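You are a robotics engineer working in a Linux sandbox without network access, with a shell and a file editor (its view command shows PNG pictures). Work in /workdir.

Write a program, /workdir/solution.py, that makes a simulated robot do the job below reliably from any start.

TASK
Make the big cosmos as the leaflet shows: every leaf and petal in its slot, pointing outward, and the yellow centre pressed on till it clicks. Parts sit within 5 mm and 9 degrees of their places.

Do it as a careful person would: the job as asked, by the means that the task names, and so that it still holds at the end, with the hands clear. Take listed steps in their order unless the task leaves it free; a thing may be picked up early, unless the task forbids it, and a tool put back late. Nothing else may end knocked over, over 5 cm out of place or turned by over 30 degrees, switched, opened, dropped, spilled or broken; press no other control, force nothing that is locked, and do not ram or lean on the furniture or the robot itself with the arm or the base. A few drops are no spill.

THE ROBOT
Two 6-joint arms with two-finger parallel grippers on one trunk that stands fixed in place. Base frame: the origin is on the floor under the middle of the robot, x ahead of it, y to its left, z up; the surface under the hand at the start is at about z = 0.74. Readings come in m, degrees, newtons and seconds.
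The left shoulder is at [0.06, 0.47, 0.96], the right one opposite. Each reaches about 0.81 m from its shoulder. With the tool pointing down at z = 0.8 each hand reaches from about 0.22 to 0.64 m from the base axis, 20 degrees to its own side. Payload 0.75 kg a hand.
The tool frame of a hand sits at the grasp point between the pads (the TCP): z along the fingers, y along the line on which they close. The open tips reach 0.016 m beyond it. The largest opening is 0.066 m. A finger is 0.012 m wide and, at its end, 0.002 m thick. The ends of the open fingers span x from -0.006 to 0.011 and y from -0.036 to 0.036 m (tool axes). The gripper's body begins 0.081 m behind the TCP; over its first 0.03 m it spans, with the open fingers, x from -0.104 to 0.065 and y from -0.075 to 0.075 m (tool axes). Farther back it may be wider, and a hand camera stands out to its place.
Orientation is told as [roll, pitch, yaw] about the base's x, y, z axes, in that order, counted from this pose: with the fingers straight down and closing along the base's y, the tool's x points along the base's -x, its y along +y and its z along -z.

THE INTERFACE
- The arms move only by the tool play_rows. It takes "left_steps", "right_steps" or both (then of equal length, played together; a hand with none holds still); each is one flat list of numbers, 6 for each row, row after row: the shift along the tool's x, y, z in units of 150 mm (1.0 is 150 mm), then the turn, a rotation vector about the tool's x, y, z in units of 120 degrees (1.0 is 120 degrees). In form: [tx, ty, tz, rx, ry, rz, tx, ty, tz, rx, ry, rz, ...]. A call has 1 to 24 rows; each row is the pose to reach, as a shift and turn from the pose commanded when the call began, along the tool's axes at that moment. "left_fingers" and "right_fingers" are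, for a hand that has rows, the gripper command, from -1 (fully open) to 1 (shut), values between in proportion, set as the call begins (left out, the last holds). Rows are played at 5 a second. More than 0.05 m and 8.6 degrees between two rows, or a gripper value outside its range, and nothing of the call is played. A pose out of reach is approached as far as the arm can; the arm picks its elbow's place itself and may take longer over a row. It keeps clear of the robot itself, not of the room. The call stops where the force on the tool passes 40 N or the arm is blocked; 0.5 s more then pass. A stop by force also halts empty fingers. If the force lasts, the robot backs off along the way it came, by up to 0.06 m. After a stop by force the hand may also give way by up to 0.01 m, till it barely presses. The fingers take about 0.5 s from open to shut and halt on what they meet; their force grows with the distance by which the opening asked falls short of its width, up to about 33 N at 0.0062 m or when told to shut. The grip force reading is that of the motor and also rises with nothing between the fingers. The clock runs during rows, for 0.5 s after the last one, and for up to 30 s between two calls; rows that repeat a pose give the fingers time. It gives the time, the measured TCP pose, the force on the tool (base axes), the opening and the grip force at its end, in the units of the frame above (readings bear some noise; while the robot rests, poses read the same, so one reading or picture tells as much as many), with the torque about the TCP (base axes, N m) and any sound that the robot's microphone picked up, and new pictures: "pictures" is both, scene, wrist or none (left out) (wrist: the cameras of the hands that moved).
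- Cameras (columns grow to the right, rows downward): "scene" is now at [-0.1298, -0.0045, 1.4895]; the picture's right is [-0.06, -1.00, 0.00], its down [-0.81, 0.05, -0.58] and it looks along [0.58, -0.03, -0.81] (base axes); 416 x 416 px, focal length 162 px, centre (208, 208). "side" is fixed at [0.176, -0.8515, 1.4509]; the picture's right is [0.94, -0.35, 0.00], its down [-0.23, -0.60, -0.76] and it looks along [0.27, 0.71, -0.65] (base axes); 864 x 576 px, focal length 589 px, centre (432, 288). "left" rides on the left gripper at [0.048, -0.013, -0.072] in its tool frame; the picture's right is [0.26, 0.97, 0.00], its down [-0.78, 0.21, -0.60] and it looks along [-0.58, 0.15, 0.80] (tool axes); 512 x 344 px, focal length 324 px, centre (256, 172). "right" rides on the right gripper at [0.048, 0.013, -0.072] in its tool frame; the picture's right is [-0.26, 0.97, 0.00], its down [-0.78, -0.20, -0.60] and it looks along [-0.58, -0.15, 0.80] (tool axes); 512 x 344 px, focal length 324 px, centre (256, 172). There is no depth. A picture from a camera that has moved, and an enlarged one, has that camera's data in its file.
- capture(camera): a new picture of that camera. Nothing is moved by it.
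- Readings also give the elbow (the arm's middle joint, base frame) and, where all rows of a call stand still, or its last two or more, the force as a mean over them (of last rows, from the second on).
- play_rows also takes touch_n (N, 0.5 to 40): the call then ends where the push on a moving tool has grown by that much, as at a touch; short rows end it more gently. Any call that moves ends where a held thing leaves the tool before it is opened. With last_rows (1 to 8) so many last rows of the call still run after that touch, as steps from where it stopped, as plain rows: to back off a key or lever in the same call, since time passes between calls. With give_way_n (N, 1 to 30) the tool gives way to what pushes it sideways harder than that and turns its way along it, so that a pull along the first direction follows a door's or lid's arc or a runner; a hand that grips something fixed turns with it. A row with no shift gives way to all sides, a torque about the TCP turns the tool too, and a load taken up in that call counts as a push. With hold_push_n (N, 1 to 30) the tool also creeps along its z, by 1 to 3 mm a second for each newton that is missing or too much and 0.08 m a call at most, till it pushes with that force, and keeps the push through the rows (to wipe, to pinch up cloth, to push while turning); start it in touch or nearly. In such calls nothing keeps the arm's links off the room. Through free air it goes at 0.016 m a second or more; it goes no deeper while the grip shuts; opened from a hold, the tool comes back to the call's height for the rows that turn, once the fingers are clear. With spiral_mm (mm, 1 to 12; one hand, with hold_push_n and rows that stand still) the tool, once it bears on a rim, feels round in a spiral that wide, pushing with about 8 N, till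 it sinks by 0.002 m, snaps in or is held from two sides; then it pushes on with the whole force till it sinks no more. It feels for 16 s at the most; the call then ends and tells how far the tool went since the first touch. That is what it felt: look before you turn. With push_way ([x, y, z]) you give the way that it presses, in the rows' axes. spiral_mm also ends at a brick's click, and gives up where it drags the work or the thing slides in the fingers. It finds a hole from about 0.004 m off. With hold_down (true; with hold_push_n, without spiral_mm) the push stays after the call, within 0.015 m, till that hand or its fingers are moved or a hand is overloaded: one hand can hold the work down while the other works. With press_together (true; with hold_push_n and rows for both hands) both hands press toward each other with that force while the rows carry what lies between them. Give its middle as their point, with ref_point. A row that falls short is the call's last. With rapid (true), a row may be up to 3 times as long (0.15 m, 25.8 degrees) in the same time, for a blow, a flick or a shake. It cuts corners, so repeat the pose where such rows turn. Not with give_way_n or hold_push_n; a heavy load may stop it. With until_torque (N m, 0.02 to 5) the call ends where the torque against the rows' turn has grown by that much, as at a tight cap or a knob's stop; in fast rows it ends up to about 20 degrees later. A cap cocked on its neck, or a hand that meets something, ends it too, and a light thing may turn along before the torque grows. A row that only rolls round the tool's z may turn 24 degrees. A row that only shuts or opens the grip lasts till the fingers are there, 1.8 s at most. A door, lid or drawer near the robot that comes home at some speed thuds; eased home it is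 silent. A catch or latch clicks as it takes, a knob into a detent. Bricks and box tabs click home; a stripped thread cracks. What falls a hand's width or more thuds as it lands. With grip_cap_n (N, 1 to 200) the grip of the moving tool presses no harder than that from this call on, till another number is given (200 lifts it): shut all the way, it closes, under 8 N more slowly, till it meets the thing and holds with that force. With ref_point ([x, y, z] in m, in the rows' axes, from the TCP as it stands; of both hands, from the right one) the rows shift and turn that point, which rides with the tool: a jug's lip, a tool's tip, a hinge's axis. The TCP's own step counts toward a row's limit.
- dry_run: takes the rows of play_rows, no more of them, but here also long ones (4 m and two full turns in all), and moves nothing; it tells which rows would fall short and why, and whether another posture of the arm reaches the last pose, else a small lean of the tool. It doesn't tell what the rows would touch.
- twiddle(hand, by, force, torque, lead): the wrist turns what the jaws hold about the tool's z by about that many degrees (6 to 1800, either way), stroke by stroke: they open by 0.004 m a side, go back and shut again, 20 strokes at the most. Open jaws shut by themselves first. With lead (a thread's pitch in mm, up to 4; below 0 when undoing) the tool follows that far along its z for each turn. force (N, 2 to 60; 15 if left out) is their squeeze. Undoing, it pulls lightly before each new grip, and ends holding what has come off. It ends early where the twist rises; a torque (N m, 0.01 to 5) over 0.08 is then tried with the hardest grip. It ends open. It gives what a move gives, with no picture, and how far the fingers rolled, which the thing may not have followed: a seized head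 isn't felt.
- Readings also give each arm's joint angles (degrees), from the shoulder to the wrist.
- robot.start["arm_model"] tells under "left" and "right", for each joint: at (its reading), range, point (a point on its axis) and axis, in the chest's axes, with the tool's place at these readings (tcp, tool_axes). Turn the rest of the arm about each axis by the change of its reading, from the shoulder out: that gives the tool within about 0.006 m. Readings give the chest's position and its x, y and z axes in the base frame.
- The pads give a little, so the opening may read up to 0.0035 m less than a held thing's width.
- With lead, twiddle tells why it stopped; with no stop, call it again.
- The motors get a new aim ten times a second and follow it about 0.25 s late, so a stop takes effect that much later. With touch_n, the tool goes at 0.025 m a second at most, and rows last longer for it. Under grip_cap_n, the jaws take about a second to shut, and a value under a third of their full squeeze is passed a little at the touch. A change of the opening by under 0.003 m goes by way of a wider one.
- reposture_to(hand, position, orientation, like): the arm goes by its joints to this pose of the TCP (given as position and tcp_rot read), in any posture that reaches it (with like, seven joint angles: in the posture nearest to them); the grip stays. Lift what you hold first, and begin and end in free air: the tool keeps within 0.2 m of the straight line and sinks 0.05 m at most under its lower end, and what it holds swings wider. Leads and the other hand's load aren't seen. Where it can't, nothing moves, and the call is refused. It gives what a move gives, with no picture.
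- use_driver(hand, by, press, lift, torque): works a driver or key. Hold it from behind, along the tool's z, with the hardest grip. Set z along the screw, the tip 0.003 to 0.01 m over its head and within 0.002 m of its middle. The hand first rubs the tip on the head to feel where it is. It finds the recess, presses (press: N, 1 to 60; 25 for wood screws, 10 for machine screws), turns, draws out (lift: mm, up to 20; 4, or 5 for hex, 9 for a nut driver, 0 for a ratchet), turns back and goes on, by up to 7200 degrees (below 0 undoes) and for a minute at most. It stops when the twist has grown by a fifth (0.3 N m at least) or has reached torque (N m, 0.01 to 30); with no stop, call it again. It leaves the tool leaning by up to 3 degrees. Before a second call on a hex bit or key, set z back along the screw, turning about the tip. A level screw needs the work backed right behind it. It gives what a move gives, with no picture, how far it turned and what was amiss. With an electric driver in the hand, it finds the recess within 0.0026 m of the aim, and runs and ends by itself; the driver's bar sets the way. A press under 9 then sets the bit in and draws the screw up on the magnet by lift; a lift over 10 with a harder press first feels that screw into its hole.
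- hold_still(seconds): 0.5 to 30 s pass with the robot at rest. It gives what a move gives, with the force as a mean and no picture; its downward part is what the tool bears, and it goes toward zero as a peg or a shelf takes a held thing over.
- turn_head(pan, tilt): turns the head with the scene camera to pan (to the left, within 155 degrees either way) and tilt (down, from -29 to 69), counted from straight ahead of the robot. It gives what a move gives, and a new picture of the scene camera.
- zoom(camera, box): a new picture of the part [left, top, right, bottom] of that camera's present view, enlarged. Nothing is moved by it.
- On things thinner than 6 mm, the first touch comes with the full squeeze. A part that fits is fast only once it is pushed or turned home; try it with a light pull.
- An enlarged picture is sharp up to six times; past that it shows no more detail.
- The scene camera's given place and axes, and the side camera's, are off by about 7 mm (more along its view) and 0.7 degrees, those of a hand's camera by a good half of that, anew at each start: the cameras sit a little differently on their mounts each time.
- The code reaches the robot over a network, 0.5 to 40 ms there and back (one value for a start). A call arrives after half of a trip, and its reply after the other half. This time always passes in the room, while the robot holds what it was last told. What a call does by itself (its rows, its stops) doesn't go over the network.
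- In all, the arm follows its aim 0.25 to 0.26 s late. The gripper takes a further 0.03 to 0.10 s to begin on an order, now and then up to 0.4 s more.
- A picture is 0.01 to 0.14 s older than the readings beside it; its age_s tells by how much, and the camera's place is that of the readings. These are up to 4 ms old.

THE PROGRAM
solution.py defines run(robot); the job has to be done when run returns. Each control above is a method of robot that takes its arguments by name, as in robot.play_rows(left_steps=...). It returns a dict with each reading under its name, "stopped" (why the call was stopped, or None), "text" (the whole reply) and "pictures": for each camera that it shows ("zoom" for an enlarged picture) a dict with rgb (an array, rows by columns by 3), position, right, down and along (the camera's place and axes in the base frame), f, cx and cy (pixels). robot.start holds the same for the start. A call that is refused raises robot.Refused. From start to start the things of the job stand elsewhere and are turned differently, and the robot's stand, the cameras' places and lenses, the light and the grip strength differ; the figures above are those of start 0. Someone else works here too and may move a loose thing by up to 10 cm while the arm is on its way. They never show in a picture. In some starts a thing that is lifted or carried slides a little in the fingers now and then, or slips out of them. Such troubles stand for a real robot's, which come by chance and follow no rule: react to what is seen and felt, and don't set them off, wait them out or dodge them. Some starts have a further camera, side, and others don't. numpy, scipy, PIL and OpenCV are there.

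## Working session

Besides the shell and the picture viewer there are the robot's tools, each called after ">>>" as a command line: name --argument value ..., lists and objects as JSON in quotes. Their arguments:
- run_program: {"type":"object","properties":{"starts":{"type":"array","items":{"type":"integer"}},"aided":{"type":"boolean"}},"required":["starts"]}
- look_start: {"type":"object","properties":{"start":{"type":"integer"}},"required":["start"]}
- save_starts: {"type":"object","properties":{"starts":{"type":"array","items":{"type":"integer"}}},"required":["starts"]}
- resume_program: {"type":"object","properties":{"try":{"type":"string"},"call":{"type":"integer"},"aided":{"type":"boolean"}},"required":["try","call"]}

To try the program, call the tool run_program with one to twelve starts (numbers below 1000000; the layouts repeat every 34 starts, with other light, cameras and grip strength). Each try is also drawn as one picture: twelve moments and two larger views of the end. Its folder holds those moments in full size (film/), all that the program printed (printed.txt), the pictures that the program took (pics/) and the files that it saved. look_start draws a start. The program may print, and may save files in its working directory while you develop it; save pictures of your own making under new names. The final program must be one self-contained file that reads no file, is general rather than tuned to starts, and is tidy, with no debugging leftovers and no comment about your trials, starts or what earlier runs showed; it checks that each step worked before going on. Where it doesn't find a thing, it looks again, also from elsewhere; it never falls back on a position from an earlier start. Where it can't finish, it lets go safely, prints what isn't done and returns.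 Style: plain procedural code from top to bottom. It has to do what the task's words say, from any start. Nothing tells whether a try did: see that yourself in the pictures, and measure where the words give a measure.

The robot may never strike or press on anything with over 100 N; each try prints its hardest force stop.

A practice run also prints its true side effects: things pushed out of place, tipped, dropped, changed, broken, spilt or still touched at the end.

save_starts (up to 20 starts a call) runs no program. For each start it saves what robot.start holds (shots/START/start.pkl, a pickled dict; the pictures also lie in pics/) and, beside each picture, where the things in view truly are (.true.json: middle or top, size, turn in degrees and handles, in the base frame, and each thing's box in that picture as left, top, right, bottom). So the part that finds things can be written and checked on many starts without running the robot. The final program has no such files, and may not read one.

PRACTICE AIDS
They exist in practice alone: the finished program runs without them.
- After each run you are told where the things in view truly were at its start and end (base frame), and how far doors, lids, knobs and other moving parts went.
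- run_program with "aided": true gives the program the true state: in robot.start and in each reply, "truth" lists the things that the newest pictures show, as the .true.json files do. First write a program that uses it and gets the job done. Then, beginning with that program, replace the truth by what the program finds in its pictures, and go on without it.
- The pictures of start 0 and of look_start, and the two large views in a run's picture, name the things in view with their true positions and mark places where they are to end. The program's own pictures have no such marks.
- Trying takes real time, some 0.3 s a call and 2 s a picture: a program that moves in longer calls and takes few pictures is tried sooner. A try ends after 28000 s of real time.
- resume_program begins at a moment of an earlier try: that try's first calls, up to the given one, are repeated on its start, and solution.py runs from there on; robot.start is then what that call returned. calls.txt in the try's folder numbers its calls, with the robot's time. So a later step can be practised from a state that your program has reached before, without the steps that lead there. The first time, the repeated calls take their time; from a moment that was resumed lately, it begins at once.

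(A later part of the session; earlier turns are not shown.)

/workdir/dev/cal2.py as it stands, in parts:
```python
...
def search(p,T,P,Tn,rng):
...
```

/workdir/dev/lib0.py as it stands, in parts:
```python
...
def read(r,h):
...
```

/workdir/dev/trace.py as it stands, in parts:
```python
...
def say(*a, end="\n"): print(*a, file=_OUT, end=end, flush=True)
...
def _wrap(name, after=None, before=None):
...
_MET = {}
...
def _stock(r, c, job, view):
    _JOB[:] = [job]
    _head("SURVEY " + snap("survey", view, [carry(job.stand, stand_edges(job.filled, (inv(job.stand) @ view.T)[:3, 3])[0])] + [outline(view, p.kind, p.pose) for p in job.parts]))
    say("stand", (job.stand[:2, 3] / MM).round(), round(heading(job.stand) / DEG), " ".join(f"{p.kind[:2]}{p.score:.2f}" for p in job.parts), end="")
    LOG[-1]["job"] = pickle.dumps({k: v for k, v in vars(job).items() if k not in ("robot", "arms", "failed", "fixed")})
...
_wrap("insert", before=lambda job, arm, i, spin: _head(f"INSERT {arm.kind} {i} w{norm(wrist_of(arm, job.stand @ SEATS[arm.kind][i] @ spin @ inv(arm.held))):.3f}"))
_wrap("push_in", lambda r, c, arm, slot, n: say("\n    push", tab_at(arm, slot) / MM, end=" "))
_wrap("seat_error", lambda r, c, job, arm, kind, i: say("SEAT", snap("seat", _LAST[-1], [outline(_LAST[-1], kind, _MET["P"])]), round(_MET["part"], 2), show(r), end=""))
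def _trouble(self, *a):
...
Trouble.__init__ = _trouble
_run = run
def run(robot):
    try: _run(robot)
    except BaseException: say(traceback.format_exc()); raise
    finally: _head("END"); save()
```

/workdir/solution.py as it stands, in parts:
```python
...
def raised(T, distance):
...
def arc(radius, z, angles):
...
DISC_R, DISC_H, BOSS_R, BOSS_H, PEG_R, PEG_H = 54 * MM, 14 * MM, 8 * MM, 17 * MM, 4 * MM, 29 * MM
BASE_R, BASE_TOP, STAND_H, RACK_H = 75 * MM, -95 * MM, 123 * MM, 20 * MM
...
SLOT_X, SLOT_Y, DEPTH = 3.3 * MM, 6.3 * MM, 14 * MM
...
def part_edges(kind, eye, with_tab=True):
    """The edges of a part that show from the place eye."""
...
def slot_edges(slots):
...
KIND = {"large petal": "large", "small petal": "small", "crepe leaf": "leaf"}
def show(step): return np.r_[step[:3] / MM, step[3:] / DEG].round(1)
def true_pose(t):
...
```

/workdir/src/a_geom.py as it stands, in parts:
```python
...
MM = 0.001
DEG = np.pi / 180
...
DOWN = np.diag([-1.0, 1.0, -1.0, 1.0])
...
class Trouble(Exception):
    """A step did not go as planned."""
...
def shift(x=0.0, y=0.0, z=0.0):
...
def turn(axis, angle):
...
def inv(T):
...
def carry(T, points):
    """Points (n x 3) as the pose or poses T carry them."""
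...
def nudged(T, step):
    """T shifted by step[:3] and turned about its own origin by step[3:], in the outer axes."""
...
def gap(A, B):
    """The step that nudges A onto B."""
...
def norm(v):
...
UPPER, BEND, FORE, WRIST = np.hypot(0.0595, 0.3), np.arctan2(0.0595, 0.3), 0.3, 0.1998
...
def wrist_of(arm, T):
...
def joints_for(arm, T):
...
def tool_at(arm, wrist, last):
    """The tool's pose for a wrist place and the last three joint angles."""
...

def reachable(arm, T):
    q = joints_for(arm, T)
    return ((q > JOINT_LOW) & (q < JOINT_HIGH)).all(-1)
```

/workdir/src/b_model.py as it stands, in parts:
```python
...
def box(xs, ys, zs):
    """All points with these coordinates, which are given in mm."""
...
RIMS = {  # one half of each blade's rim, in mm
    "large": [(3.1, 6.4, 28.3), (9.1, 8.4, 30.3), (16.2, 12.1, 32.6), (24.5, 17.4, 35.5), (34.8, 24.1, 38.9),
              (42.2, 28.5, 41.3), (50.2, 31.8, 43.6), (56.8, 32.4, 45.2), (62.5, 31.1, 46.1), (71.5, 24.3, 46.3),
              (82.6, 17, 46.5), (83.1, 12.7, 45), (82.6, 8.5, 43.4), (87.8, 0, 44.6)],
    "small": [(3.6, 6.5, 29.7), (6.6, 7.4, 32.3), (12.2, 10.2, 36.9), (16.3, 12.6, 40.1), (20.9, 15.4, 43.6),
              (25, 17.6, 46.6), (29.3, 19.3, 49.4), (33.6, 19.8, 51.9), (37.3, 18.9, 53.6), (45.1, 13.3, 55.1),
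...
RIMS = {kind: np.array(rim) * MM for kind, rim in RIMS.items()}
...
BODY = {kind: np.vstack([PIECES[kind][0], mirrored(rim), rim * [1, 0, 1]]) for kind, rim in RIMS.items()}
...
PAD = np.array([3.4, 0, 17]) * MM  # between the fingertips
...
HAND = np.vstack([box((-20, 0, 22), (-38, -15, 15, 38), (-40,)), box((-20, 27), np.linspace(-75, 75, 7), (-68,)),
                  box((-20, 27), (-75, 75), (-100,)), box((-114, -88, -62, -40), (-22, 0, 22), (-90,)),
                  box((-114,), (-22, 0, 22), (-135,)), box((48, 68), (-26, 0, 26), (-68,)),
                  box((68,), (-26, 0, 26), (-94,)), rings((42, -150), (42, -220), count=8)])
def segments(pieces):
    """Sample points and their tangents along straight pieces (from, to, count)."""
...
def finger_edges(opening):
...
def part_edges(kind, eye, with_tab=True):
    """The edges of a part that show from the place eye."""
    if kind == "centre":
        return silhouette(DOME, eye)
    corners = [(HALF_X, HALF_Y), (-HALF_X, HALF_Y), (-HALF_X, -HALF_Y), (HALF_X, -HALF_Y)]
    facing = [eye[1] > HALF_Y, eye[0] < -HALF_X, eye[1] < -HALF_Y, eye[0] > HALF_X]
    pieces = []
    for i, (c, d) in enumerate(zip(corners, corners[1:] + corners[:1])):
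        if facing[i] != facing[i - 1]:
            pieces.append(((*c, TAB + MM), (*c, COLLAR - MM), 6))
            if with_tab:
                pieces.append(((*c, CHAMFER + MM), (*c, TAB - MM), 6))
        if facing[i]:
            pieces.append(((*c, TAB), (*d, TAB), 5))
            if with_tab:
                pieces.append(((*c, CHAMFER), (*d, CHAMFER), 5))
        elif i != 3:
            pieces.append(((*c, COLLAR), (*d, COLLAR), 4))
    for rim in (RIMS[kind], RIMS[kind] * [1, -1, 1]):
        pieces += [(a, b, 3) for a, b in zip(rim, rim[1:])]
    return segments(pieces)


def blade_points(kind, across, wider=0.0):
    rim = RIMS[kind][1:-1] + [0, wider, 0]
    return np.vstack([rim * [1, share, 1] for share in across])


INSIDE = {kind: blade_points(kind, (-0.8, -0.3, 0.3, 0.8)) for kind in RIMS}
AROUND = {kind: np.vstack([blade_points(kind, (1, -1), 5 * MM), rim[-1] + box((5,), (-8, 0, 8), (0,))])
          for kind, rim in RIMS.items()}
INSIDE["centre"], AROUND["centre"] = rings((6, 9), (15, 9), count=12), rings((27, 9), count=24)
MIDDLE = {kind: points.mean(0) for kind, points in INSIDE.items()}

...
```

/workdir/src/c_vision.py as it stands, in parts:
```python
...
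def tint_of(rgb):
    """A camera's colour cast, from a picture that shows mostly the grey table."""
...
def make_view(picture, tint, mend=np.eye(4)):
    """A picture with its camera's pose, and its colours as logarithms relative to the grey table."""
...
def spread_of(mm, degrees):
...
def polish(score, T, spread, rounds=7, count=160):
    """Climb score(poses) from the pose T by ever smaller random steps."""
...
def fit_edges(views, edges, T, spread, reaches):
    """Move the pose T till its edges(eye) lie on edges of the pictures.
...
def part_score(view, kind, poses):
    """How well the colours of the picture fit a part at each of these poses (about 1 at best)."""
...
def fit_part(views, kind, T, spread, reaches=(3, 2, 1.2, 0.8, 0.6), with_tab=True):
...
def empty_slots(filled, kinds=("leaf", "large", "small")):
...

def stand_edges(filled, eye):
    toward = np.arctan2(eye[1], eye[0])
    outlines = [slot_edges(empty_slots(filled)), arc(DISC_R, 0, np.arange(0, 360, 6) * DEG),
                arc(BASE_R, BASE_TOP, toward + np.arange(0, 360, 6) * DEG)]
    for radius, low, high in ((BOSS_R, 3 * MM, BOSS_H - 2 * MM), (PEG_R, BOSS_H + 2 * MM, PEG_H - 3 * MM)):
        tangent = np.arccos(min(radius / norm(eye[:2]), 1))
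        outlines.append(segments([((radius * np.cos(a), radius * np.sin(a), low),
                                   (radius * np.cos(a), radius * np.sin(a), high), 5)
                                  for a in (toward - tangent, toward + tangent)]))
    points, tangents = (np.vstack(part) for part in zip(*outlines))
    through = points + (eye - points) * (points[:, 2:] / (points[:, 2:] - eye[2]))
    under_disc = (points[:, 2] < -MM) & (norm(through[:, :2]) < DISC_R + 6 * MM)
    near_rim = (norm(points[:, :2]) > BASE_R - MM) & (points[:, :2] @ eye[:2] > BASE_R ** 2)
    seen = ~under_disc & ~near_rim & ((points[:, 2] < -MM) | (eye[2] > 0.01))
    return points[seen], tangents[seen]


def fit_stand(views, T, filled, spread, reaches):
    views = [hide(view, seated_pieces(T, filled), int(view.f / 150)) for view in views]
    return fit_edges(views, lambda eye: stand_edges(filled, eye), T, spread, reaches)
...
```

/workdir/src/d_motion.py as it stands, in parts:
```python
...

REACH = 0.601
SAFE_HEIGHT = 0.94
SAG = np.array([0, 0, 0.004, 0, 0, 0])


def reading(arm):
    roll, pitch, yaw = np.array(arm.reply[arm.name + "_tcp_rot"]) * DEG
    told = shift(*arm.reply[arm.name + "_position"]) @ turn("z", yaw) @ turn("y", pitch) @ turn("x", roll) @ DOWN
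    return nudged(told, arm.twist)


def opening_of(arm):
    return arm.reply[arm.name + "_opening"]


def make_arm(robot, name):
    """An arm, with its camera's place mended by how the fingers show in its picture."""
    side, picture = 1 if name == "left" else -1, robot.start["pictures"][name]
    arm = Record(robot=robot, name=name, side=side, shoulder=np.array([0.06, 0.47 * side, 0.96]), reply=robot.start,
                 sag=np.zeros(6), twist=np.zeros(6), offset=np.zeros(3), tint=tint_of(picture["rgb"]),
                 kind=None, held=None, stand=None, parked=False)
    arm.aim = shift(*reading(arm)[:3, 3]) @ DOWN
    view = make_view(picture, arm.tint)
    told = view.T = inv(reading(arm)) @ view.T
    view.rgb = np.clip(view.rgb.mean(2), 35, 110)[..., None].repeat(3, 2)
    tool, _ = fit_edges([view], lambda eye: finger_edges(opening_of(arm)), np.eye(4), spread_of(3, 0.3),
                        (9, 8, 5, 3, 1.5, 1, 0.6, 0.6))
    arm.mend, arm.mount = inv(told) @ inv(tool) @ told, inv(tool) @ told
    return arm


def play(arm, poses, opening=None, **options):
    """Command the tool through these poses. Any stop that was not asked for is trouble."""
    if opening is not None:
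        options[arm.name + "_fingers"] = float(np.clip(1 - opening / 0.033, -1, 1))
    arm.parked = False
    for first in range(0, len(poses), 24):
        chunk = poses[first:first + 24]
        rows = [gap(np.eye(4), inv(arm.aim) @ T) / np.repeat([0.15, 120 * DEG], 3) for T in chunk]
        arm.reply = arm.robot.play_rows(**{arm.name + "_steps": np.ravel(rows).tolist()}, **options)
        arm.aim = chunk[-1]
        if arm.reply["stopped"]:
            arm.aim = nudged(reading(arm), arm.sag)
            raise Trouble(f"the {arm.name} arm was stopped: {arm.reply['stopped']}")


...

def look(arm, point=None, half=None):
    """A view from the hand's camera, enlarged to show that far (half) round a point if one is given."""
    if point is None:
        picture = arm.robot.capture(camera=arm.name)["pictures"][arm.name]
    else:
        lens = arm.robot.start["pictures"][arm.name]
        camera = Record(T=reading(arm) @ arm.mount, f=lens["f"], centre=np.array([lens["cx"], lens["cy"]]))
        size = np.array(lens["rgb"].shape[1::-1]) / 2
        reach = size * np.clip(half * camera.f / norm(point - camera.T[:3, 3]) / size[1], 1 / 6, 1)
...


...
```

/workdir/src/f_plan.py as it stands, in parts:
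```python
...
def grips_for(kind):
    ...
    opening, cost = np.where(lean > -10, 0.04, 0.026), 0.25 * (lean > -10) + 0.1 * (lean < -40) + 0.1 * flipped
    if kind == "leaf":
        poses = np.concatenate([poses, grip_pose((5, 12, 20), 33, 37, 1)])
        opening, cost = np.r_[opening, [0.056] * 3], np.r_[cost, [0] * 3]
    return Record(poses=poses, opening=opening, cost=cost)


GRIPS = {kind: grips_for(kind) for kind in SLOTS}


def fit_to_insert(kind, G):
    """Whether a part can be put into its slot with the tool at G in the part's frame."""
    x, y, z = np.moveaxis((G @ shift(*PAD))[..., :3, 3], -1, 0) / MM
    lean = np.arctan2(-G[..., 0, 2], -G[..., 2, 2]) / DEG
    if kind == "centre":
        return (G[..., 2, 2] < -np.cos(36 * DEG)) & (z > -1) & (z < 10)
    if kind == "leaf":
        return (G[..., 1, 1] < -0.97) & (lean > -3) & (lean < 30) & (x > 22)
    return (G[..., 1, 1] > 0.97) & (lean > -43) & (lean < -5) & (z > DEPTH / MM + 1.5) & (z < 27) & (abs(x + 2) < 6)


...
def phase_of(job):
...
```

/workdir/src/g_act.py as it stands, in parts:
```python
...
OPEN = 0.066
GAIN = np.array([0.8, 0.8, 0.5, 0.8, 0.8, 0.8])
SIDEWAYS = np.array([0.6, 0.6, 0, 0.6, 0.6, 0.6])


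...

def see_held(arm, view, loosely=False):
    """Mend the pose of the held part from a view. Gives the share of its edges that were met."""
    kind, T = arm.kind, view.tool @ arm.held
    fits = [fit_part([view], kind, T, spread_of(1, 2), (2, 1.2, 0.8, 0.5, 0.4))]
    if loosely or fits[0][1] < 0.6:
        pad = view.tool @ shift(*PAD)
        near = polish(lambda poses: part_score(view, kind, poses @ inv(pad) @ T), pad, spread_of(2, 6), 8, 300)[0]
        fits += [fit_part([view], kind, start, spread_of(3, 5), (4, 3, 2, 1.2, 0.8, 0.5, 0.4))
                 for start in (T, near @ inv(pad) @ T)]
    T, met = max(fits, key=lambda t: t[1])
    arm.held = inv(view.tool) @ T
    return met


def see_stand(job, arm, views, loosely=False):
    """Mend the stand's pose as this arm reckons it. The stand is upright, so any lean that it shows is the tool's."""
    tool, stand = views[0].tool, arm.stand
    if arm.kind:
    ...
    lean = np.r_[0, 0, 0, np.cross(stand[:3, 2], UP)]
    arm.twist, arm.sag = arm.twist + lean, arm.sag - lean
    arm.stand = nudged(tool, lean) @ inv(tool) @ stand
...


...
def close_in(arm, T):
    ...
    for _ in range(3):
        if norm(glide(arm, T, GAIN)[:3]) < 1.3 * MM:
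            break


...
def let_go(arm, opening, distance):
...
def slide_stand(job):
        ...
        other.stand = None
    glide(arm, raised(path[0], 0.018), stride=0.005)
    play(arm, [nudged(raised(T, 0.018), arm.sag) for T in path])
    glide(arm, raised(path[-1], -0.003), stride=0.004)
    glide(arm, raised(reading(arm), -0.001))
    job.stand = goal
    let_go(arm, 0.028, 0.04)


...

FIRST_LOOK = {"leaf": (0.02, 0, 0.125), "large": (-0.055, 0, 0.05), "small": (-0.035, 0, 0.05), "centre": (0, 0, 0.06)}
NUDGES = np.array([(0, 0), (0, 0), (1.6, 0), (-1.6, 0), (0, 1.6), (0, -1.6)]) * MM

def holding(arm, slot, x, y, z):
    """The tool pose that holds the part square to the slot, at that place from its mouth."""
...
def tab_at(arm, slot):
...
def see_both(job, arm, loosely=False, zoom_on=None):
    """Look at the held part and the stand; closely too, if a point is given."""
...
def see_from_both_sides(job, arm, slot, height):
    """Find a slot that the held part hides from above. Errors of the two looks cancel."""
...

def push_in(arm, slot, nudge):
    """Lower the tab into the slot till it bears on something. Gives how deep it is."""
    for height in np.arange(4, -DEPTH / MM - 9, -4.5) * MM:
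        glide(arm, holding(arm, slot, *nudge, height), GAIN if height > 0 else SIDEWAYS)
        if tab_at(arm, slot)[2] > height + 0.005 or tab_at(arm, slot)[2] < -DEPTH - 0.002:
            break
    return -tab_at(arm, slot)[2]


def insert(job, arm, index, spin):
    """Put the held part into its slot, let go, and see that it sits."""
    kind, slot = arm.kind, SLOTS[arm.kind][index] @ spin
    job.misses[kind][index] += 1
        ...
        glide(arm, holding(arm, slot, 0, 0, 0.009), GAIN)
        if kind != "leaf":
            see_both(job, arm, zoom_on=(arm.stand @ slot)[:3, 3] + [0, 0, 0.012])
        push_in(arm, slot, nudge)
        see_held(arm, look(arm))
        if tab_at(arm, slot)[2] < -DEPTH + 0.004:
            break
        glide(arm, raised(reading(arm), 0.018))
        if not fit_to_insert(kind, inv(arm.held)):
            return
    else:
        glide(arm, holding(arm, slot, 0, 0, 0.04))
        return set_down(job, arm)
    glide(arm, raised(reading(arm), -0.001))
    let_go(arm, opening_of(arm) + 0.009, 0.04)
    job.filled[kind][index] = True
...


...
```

View /workdir/tmp/a.png

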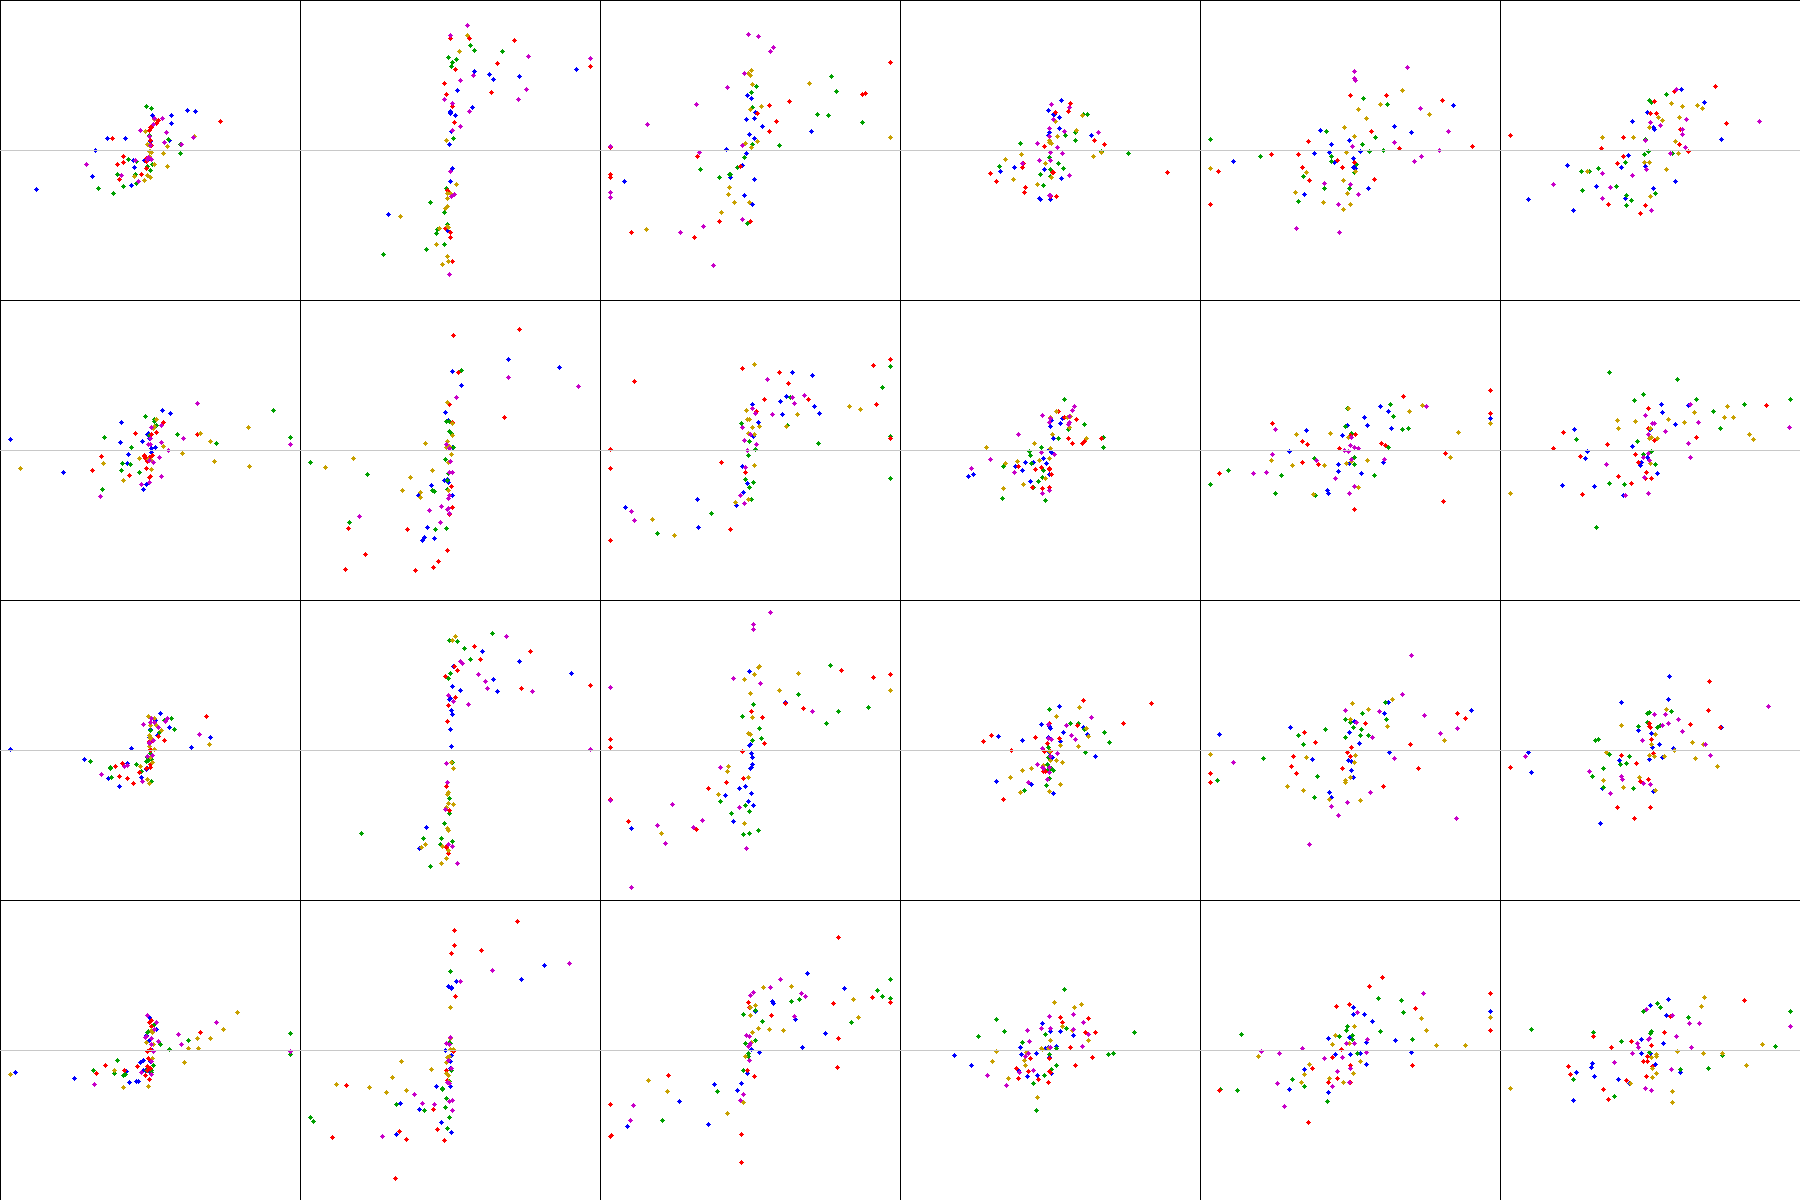

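```bash
cd /workdir; cp -r src tmp/src_ctx5; python - <<'EOF'
import re
def sub(path, old, new, cnt=1):
    s=open(path).read(); assert s.count(old)>=1,(path,old); open(path,'w').write(s.replace(old,new) if cnt==0 else s.replace(old,new,cnt))
sub('src/a_geom.py','''def reachable(arm, T):''','''def tool_for(arm, q):
    lift, fold = q[..., 1] + BEND, q[..., 1] + q[..., 2]
    radius, z = UPPER * np.sin(lift) + FORE * np.sin(fold), UPPER * np.cos(lift) + FORE * np.cos(fold)
    return tool_at(arm, np.stack([radius * np.cos(q[..., 0]), radius * np.sin(q[..., 0]), z], -1), q[..., 3:])


def reachable(arm, T):''')
s=open('src/d_motion.py').read()
a=s.index('REACH = 0.601'); b=s.index('def look(')
new='''REACH = 0.601
SAFE_HEIGHT = 0.94
SAG = np.array([0, -0.8, 0.8, 0, -1.2, 0]) * DEG  # how far the aim lies from a joint that only bears its load
DRAG = np.array([0.17, 0.68, 0.47, 0.17, 0.22, 0.25]) * DEG  # how much farther to keep it moving against friction


def told(arm):
    roll, pitch, yaw = np.array(arm.reply[arm.name + "_tcp_rot"]) * DEG
    return shift(*arm.reply[arm.name + "_position"]) @ turn("z", yaw) @ turn("y", pitch) @ turn("x", roll) @ DOWN


def reading(arm):
    """The tool's pose, with the twist that the motors don't feel."""
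    return nudged(told(arm), arm.twist)


def opening_of(arm):
    return arm.reply[arm.name + "_opening"]


def make_arm(robot, name):
    """An arm, with its camera's place mended by how the fingers show in its picture."""
    side, picture = 1 if name == "left" else -1, robot.start["pictures"][name]
    arm = Record(robot=robot, name=name, side=side, shoulder=np.array([0.06, 0.47 * side, 0.96]), reply=robot.start,
                 sag=SAG, twist=np.zeros(6), offset=np.zeros(3), tint=tint_of(picture["rgb"]),
                 kind=None, held=None, stand=None, parked=False)
    arm.aim = shift(*told(arm)[:3, 3]) @ DOWN
    view = make_view(picture, arm.tint)
    given = view.T = inv(told(arm)) @ view.T
    view.rgb = np.clip(view.rgb.mean(2), 35, 110)[..., None].repeat(3, 2)
    tool, _ = fit_edges([view], lambda eye: finger_edges(opening_of(arm)), np.eye(4), spread_of(3, 0.3),
                        (9, 8, 5, 3, 1.5, 1, 0.6, 0.6))
    arm.mend, arm.mount = inv(given) @ inv(tool) @ given, inv(tool) @ given
    return arm


def line(A, B, stride, degrees=6):
    step = gap(A, B)
    count = int(max(norm(step[:3]) / stride, norm(step[3:]) / (degrees * DEG))) + 1
    return list(nudged(A, np.outer(np.arange(1, count + 1) / count, step)))


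def play(arm, aims, opening=None, **options):
    """Aim the motors at these poses in turn. Any stop that was not asked for is trouble."""
    if opening is not None:
        options[arm.name + "_fingers"] = float(np.clip(1 - opening / 0.033, -1, 1))
    arm.parked = False
    aims = [row for A, B in zip([arm.aim, *aims], aims) for row in line(A, B, 0.049, 8.5)]
    for first in range(0, len(aims), 24):
        chunk = aims[first:first + 24]
        rows = [gap(np.eye(4), inv(arm.aim) @ T) / np.repeat([0.15, 120 * DEG], 3) for T in chunk]
        arm.reply = arm.robot.play_rows(**{arm.name + "_steps": np.ravel(rows).tolist()}, **options)
        arm.aim = chunk[-1]
        if arm.reply["stopped"]:
            arm.aim = tool_for(arm, joints_for(arm, told(arm)) + arm.sag)
            raise Trouble(f"the {arm.name} arm was stopped: {arm.reply['stopped']}")


def grip(arm, opening):
    play(arm, [arm.aim] * 2, opening)
    return opening_of(arm)


def drive(arm, path, gain=0.0, opening=None):
    """Take the joints through these angles against sag and friction, and learn that share of what they miss."""
    start = joints_for(arm, told(arm))
    moving = (abs(path - start) > 0.07 * DEG).any(0)
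    path = np.where(moving, path, start)
    aims = path + arm.sag + DRAG * np.sign(np.diff([start, *path], axis=0))
    play(arm, list(tool_for(arm, aims)), opening)
    missing = path[-1] - joints_for(arm, told(arm))
    arm.sag = np.clip(arm.sag + gain * missing, SAG - 1.8 * DEG, SAG + 1.8 * DEG)


def within_reach(arm, T):
    """What the motors must read for the pose T, leaned about the fingertips as far as the arm's length asks for."""
    T = nudged(T, -arm.twist)
    for _ in range(4):
        wrist = wrist_of(arm, T)
        axis = np.cross(T[:3, 2], wrist / norm(wrist))
        excess = max(norm(wrist) - REACH, 0)
        T = nudged(T @ shift(*PAD), np.r_[0, 0, 0, axis * excess / 0.217 / max(axis @ axis, 0.1)]) @ shift(*-PAD)
    return T


def glide(arm, T, gain=0.0, stride=0.02, opening=None):
    """Go straight to T. Gives how far off the fingertips are."""
    drive(arm, joints_for(arm, np.array(line(told(arm), within_reach(arm, T), stride))), gain, opening)
    return norm((reading(arm) - T)[:3] @ np.r_[PAD, 1])


def sink_onto(arm, point, target, beyond):
    """Take a point of the tool through a target just under it, and that far beyond.

    The large joints move only in jerks, so the wrist takes aim first and then the shoulder alone moves.
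    """
    for _ in range(7):
        q = joints_for(arm, told(arm))
        places = carry(nudged(tool_for(arm, q + 1e-4 * np.eye(6)[[1, 3, 4]]), arm.twist), point[None])[:, 0]
        here = carry(nudged(tool_for(arm, q), arm.twist), point[None])[0]
        slopes = (places - here).T / 1e-4
        shoulder, roll, bend = np.clip(np.linalg.solve(slopes, target - here), -3 * DEG, 3 * DEG)
        if norm(slopes[:, 1:] @ [roll, bend]) < 0.55 * MM:
            break
        drive(arm, q + [[0, 0, 0, roll, bend, -roll * np.cos(q[4])]], 0.5)
    step = np.eye(6)[1] * (shoulder - beyond / slopes[2, 0])
    drive(arm, joints_for(arm, told(arm)) + np.outer([0.5, 1], step))


def travel(arm, T, height=SAFE_HEIGHT, opening=None):
    """Go up, across with the hand and its load above that height, and down to T."""
    ends = np.stack([told(arm), within_reach(arm, T)])
    wrists, q = wrist_of(arm, ends), joints_for(arm, ends)
    share = np.linspace(0, 1, 120)[:, None]
    waist, radius, z = (np.c_[q[:, 0], norm(wrists[:, :2]), wrists[:, 2]].T @ np.c_[1 - share, share].T)
    last = (1 - share) * q[0, 3:] + share * q[1, 3:]

    def poses(waist, radius, z, last):
        radius = np.minimum(radius, np.sqrt(max(REACH, *norm(wrists)) ** 2 - z ** 2))
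        return tool_at(arm, np.c_[radius * np.cos(waist), radius * np.sin(waist), z], last)

    points = np.vstack([HAND, box((3,), (-36, 36), (17,))] + ([carry(arm.held, BODY[arm.kind])] if arm.kind else []))
    lowest = carry(poses(waist, radius, z, last), points)[..., 2].min(1)
    high = poses(waist, radius, z + np.maximum(height - lowest, 0), last)
    rows = [ends[0]]
    for leg in (high[:1], high, ends[1:]):
        for pose, following in zip(leg, [*leg[1:], None]):
            step = None if following is None else gap(rows[-1], following)
            if step is None or norm(step[:3]) > 0.04 or norm(step[3:]) > 7.8 * DEG:
                rows += line(rows[-1], pose, 0.042, 8) if norm(gap(rows[-1], pose)) > 1e-4 else []
    last_row = rows.pop()
    rows += [nudged(last_row, 0.2 * gap(last_row, rows[-1])), last_row] if rows else [last_row]
    drive(arm, joints_for(arm, np.array(rows)), 0.7, opening)
    if norm((told(arm) - ends[1])[:3, 3]) > 0.04:
        raise Trouble(f"the {arm.name} arm did not get where it was sent")


'''
open('src/d_motion.py','w').write(s[:a]+new+s[b:])

# self-occlusion of tab and collar
sub('src/b_model.py','''    for rim in (RIMS[kind], RIMS[kind] * [1, -1, 1]):
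        pieces += [(a, b, 3) for a, b in zip(rim, rim[1:])]
    return segments(pieces)
''','''    rim = RIMS[kind]
    points, tangents = segments(pieces)
    slope, level = np.polyfit(rim[:-2, 0], rim[:-2, 2], 1)
    under, over = (p @ [-slope, 0, 1] - level for p in (points, eye))
    x, y, _ = (points + (eye - points) * (under / (under - over))[:, None]).T
    seen = (under * over > 0) | (abs(y) > np.interp(x, rim[:, 0], rim[:, 1], -1, -1) + MM)
    outline = segments([(a, b, 3) for half in (rim, rim * [1, -1, 1]) for a, b in zip(half, half[1:])])
    return np.vstack([points[seen], outline[0]]), np.vstack([tangents[seen], outline[1]])
''')
EOF
python tools/sl.py 014 18,35 2 960 x
```

```text
(no output)
```

View /workdir/tmp/a.png

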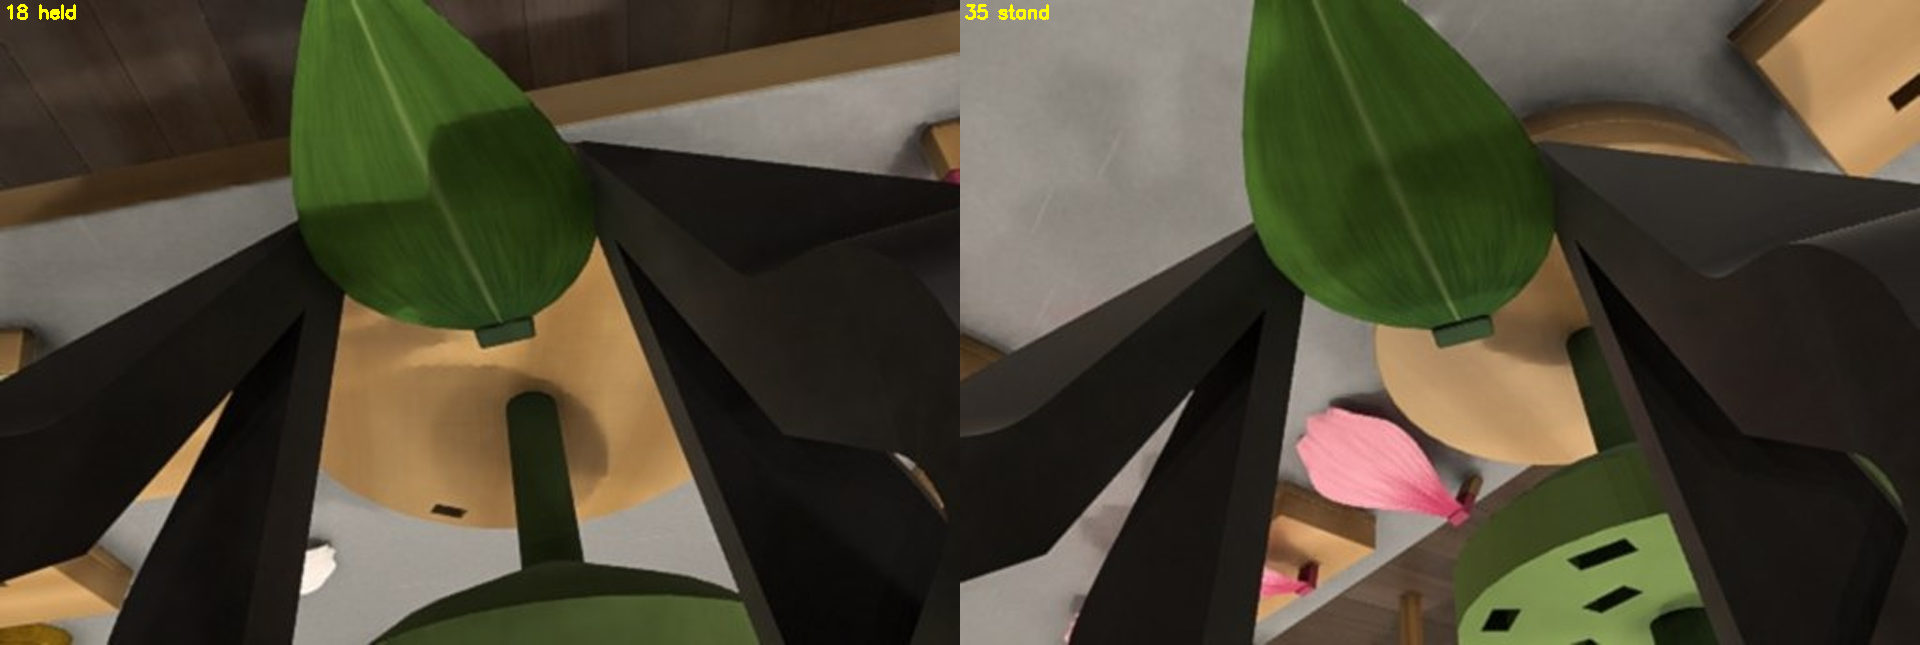

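```bash
cd /workdir; cat > tools/ed.py <<'EOF'
def sub(path, old, new, cnt=1):
    path='/workdir/'+path; s=open(path).read(); assert s.count(old)>=1,(path,old)
    assert cnt!=1 or s.count(old)==1,('many',path,old)
    open(path,'w').write(s.replace(old,new))
def redef(path, name, new):
    """replace top-level function name by new text"""
    import re
    path='/workdir/'+path; s=open(path).read(); a=s.index('\ndef '+name+'(')+1
    m=re.search(r'\n\n\n|\Z',s[a:]); b=a+m.start()
    tail=s[b:] if s[b:].strip() else '\n'
    open(path,'w').write((s[:a]+new.strip('\n')+tail) if new.strip() else s[:a].rstrip('\n')+tail)
EOF
python - <<'EOF'
import sys; sys.path.insert(0,'tools')
from ed import *
redef('src/c_vision.py','stand_edges','''
def stand_edges(filled, eye):
    toward = np.arctan2(eye[1], eye[0])
    outlines = [slot_edges(empty_slots(filled)), arc(DISC_R, 0, np.arange(0, 360, 6) * DEG),
                arc(BASE_R, BASE_TOP, toward + np.arange(0, 360, 6) * DEG),
                arc(BOSS_R, BASE_TOP, toward + np.arange(-60, 61, 20) * DEG)]
    for radius, low, high, count in ((BOSS_R, 3 * MM, BOSS_H - 2 * MM, 5), (PEG_R, BOSS_H + 2 * MM, PEG_H - 3 * MM, 5),
                                     (BOSS_R, BASE_TOP + 2 * MM, -40 * MM, 12)):
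        tangent = np.arccos(min(radius / norm(eye[:2]), 1))
        outlines.append(segments([((radius * np.cos(a), radius * np.sin(a), low),
                                   (radius * np.cos(a), radius * np.sin(a), high), count)
                                  for a in (toward - tangent, toward + tangent)]))
    points, tangents = (np.vstack(part) for part in zip(*outlines))
    through = points + (eye - points) * (points[:, 2:] + DISC_H / 2) / (points[:, 2:] - eye[2])
    under_disc = (points[:, 2] < -MM) & (norm(through[:, :2]) < DISC_R + 12 * MM)
    near_rim = (norm(points[:, :2]) > BASE_R - MM) & (points[:, :2] @ eye[:2] > BASE_R ** 2)
    seen = ~under_disc & ~near_rim & ((points[:, 2] < -MM) | (eye[2] > 0.01))
    return points[seen], tangents[seen]
''')
g='src/g_act.py'
sub(g,'''GAIN = np.array([0.8, 0.8, 0.5, 0.8, 0.8, 0.8])
SIDEWAYS = np.array([0.6, 0.6, 0, 0.6, 0.6, 0.6])
''','''GAIN = 0.5
''')
redef(g,'see_held','''
def see_held(arm, view, loosely=False):
    """Mend the pose of the held part from a view. Gives the share of its edges that were met."""
    kind, T, pad = arm.kind, view.tool @ arm.held, view.tool @ shift(*PAD)
    fits = [fit_part([view], kind, T, spread_of(1, 2), (2, 1.2, 0.8, 0.5, 0.4))]
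    if loosely or fits[0][1] < 0.8:
        def score(pads):
            return part_score(view, kind, pads @ inv(pad) @ T)

        swung = pad @ shift(0, 0, -0.006) @ turn("y", np.arange(-40, 41, 4) * DEG) @ shift(0, 0, 0.006)
        near = [polish(score, start, spread_of(2, 5), 8, 250)[0] for start in (pad, swung[score(swung).argmax()])]
        fits += [fit_part([view], kind, start @ inv(pad) @ T, spread_of(3, 5), (4, 3, 2, 1.2, 0.8, 0.5, 0.4))
                 for start in (pad, *near, swung[8], swung[12])]
    T, met = max(fits, key=lambda t: t[1])
    arm.held = inv(view.tool) @ T
    return met
''')
sub(g,'arm.twist, arm.sag = arm.twist + lean, arm.sag - lean','arm.twist = arm.twist + lean')
sub(g,'if norm(glide(arm, T, GAIN)[:3]) < 1.3 * MM:','if glide(arm, T, GAIN) < 1.5 * MM:')
sub(g,'''    play(arm, [nudged(raised(T, 0.018), arm.sag) for T in path])
    glide(arm, raised(path[-1], -0.003), stride=0.004)
    glide(arm, raised(reading(arm), -0.001))
''','''    drive(arm, joints_for(arm, np.array([within_reach(arm, raised(T, 0.013)) for T in path])))
    glide(arm, path[-1], stride=0.004)
    relax(arm)
''')
sub(g,'glide(arm, raised(path[0], 0.018), stride=0.005)','glide(arm, raised(path[0], 0.013), stride=0.005)')
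sub('src/d_motion.py','def sink_onto(','''def relax(arm):
    """Stop pressing, without moving."""
    drive(arm, joints_for(arm, told(arm))[None])


def sink_onto(''')
sub(g,'''NUDGES = np.array([(0, 0), (0, 0), (1.6, 0), (-1.6, 0), (0, 1.6), (0, -1.6)]) * MM''','''NUDGES = np.array([(0, 0), (0, 0), (1.5, 0), (-1.5, 0), (0, 1.5), (0, -1.5)]) * MM''')
sub(g,'"leaf": (0.02, 0, 0.125)','"leaf": (0.035, 0, 0.125)')
redef(g,'push_in','''
def push_in(arm, slot, nudge):
    """Lower the tab into the slot till it bears on something. Tells whether it went home."""
    sink_onto(arm, arm.held[:3, 3], (arm.stand @ slot @ shift(*nudge))[:3, 3], 0.003)
    for depth in (0.007, 0.012, DEPTH + 0.004):
        glide(arm, holding(arm, slot, *nudge, -depth), stride=0.003)
        if depth != 0.012:
            see_held(arm, look(arm))
        if tab_at(arm, slot)[2] > 0.0045 - min(depth, DEPTH + 0.001):
            return False
    return True
''')
sub(g,'''    if kind == "leaf":
        glide(arm, holding(arm, slot, 0.012, 0, 0.03), GAIN)
        see_from_both_sides(job, arm, slot, 0.024)
    else:
        glide(arm, holding(arm, slot, 0, 0, 0.042), GAIN)
    for nudge in NUDGES:
        glide(arm, holding(arm, slot, 0, 0, 0.018), GAIN)
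        glide(arm, holding(arm, slot, 0, 0, 0.009), GAIN)
        if kind != "leaf":
            see_both(job, arm, zoom_on=(arm.stand @ slot)[:3, 3] + [0, 0, 0.012])
        push_in(arm, slot, nudge)
        see_held(arm, look(arm))
        if tab_at(arm, slot)[2] < -DEPTH + 0.004:
            break
        glide(arm, raised(reading(arm), 0.018))
''','''    if kind != "leaf":
        glide(arm, holding(arm, slot, 0, 0, 0.042), GAIN)
    for nudge in NUDGES:
        if kind == "leaf":
            glide(arm, holding(arm, slot, 0.034, 0, 0.01), GAIN)
            see_both(job, arm, zoom_on=(arm.stand @ slot)[:3, 3])
        glide(arm, holding(arm, slot, 0, 0, 0.014), GAIN)
        glide(arm, holding(arm, slot, 0, 0, 0.008), GAIN)
        see_both(job, arm, zoom_on=None if kind == "leaf" else (arm.stand @ slot)[:3, 3] + [0, 0, 0.012])
        glide(arm, holding(arm, slot, *nudge, 0.004), GAIN)
        if push_in(arm, slot, nudge):
            break
        glide(arm, raised(reading(arm), 0.012 - tab_at(arm, slot)[2]), stride=0.008)
''')
sub(g,'''    glide(arm, raised(reading(arm), -0.001))
    let_go(arm, opening_of(arm) + 0.009, 0.04)''','''    relax(arm)
    let_go(arm, opening_of(arm) + 0.009, 0.04)''')
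sub(g,'arm.aim = nudged(reading(arm), arm.sag)','arm.aim = tool_for(arm, joints_for(arm, told(arm)) + arm.sag)')
sub('src/f_plan.py','(lean > -3) & (lean < 30)','(lean > -8) & (lean < 30)')
sub('dev/trace.py','''_wrap("push_in", lambda r, c, arm, slot, n: say("\\n    push", tab_at(arm, slot) / MM, end=" "))''',
'''def _push(arm, slot, n): _MET["slot"] = slot; say("\\n    PUSH from", tab_at(arm, slot) / MM, _truth(arm, slot), end=" ")
def _truth(arm, slot):
    if "truth" not in arm.reply: return ""
    tr = arm.robot.capture(camera="scene")["truth"]; S = [true_pose(t) for t in tr if t["name"] == "flower stand"]
    P = [inv(S[0] @ slot) @ true_pose(t) for t in tr if S and KIND.get(t["name"]) == arm.kind]
    return "T" + str(show(gap(np.eye(4), min(P, key=lambda T: norm(T[:3, 3]))))) if P else ""
_wrap("push_in", lambda r, c, arm, slot, n: say("=>", r, tab_at(arm, slot) / MM, _truth(arm, slot), end=" "), _push)
_wrap("sink_onto", lambda r, c, arm, *a: say("sunk", tab_at(arm, _MET["slot"]) / MM, f"{(arm.reply['time_s'] - c) / .7 - 1.3:.0f}x", end=" "), lambda arm, *a: arm.reply["time_s"])''')
sub('dev/trace.py','''_run = run
''','''_run = run
_step = step
LIMIT = dict(steps=999)
def step(job):
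    LIMIT["steps"] -= 1
    if LIMIT["steps"] < 0 or phase_of(job) == LIMIT.get("phase"): raise SystemError("limit")
    _step(job)
''')
sub('dev/trace.py','''    except BaseException: say''','''    except SystemError: pass
    except BaseException: say''')
EOF
echo 'LIMIT.update(steps=14)' > dev/lim.py; ./mk.sh dev/trace.py dev/lim.py; python - <<'EOF'
exec(open('/workdir/solution.py').read().split('# ---- development tracing')[0])
arm=Record(shoulder=np.array([.06,.47,.96]))
T=shift(.4,.1,.85)@turn('y',-.3)@turn('z',.5)@DOWN
print(abs(tool_for(arm,joints_for(arm,T))-T).max())
print([len(part_edges('leaf',np.array(e))[0]) for e in ((.1,0,.13),(-.1,0,.13),(.1,0,0))])
EOF
```

```text
2.220446049250313e-16
[68, 102, 106]
```

>>> run_program --starts '[0]' --aided true

```text
start 0: the program ran to its end; ended at 341 s after 215 calls; force stops 0; side effects: cosmos leaf1 is still touched; picture: runs/016_start0/film.png
truly, at the start (base frame, m): flower stand middle [0.524, 0.013, 0.816], turned -68.0 degrees; large petal middle [0.315, 0.1, 0.742], turned 3.0 degrees; large petal middle [0.337, 0.349, 0.749], turned -4.0 degrees; large petal middle [0.355, 0.258, 0.767], turned -4.0 degrees; large petal middle [0.35, 0.188, 0.767], turned -4.0 degrees; large petal middle [0.544, 0.373, 0.767], turned -11.0 degrees; large petal middle [0.531, 0.305, 0.767], turned -11.0 degrees; large petal middle [0.519, 0.236, 0.767], turned -11.0 degrees; large petal middle [0.506, 0.167, 0.767], turned -11.0 degrees; small petal middle [0.364, -0.033, 0.742], turned -122.0 degrees; small petal middle [0.606, -0.144, 0.742], turned -1.0 degrees; small petal middle [0.317, -0.189, 0.752], turned -5.0 degrees; small petal middle [0.34, -0.291, 0.772], turned 0.0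 degrees; small petal middle [0.445, -0.173, 0.742], turned 81.0 degrees; crepe leaf middle [0.453, -0.274, 0.77], turned -1.0 degrees; crepe leaf middle [0.375, -0.478, 0.742], turned -61.0 degrees
truly, at the end (base frame, m): flower stand middle [0.323, -0.026, 0.816], turned -16.0 degrees; large petal middle [0.315, 0.1, 0.742], turned 3.0 degrees; large petal middle [0.337, 0.349, 0.749], turned -4.0 degrees; large petal middle [0.355, 0.258, 0.767], turned -4.0 degrees; large petal middle [0.35, 0.188, 0.767], turned -4.0 degrees; large petal middle [0.544, 0.373, 0.767], turned -11.0 degrees; large petal middle [0.531, 0.305, 0.767], turned -11.0 degrees; large petal middle [0.519, 0.236, 0.767], turned -11.0 degrees; large petal middle [0.506, 0.167, 0.767], turned -11.0 degrees; small petal middle [0.476, 0.512, 0.746], turned 58.0 degrees; small petal middle [0.606, -0.144, 0.742], turned -1.0 degrees; small petal middle [0.317, -0.189, 0.752], turned -5.0 degrees; small petal middle [0.34, -0.291, 0.772], turned 0.0 degrees; small petal middle [0.445, -0.173, 0.742], turned 81.0 degrees; crepe leaf middle [0.219, -0.033, 0.781], turned -176.0 degrees; crepe leaf middle [0.28, -0.634, 0.93], turned 136.0 degrees
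the right arm did not get where it was sent
the right arm did not get where it was sent
the right arm did not get where it was sent
the right arm did not get where it was sent
the right arm did not get where it was sent
the right arm did not get where it was sent
the right arm did not get where it was sent
the right arm did not get where it was sent
the right arm did not get where it was sent
the right arm did not get where it was sent
the right arm did not get where it was sent
the right arm did not get where it was sent
the right arm did not get where it was sent
the right arm did not get where it was sent
the right arm did not get where it was sent
the right arm did not get where it was sent
the right arm did not get where it was sent
the right arm did not get where it was sent
the right arm did not get where it was sent
the right arm did not get where it was sent
the right arm did not get where it was sent
the right arm did not get where it was sent
the right arm did not get where it was sent
the right arm did not get where it was sent
the right arm did not get where it was sent
the right arm did not get where it was sent
the right arm did not get where it was sent
the right arm did not get where it was sent
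the right arm did not get where it was sent
the right arm did not get where it was sent
the right arm did not get where it was sent
the right arm did not get where it was sent
the right arm did not get where it was sent
the right arm did not get where it was sent
the right arm did not get where it was sent
the right arm did not get where it was sent
the right arm did not get where it was sent
the right arm did not get where it was sent
the right arm did not get where it was sent
the right arm did not get where it was sent
the right arm did not get where it was sent
the right arm did not get where it was sent
the right arm did not get where it was sent
the right arm did not get where it was sent
the right arm did not get where it was sent
the right arm did not get where it was sent
the right arm did not get where it was sent
the right arm did not get where it was sent
the right arm did not get where it was sent
the right arm did not get where it was sent
the right arm did not get where it was sent
```

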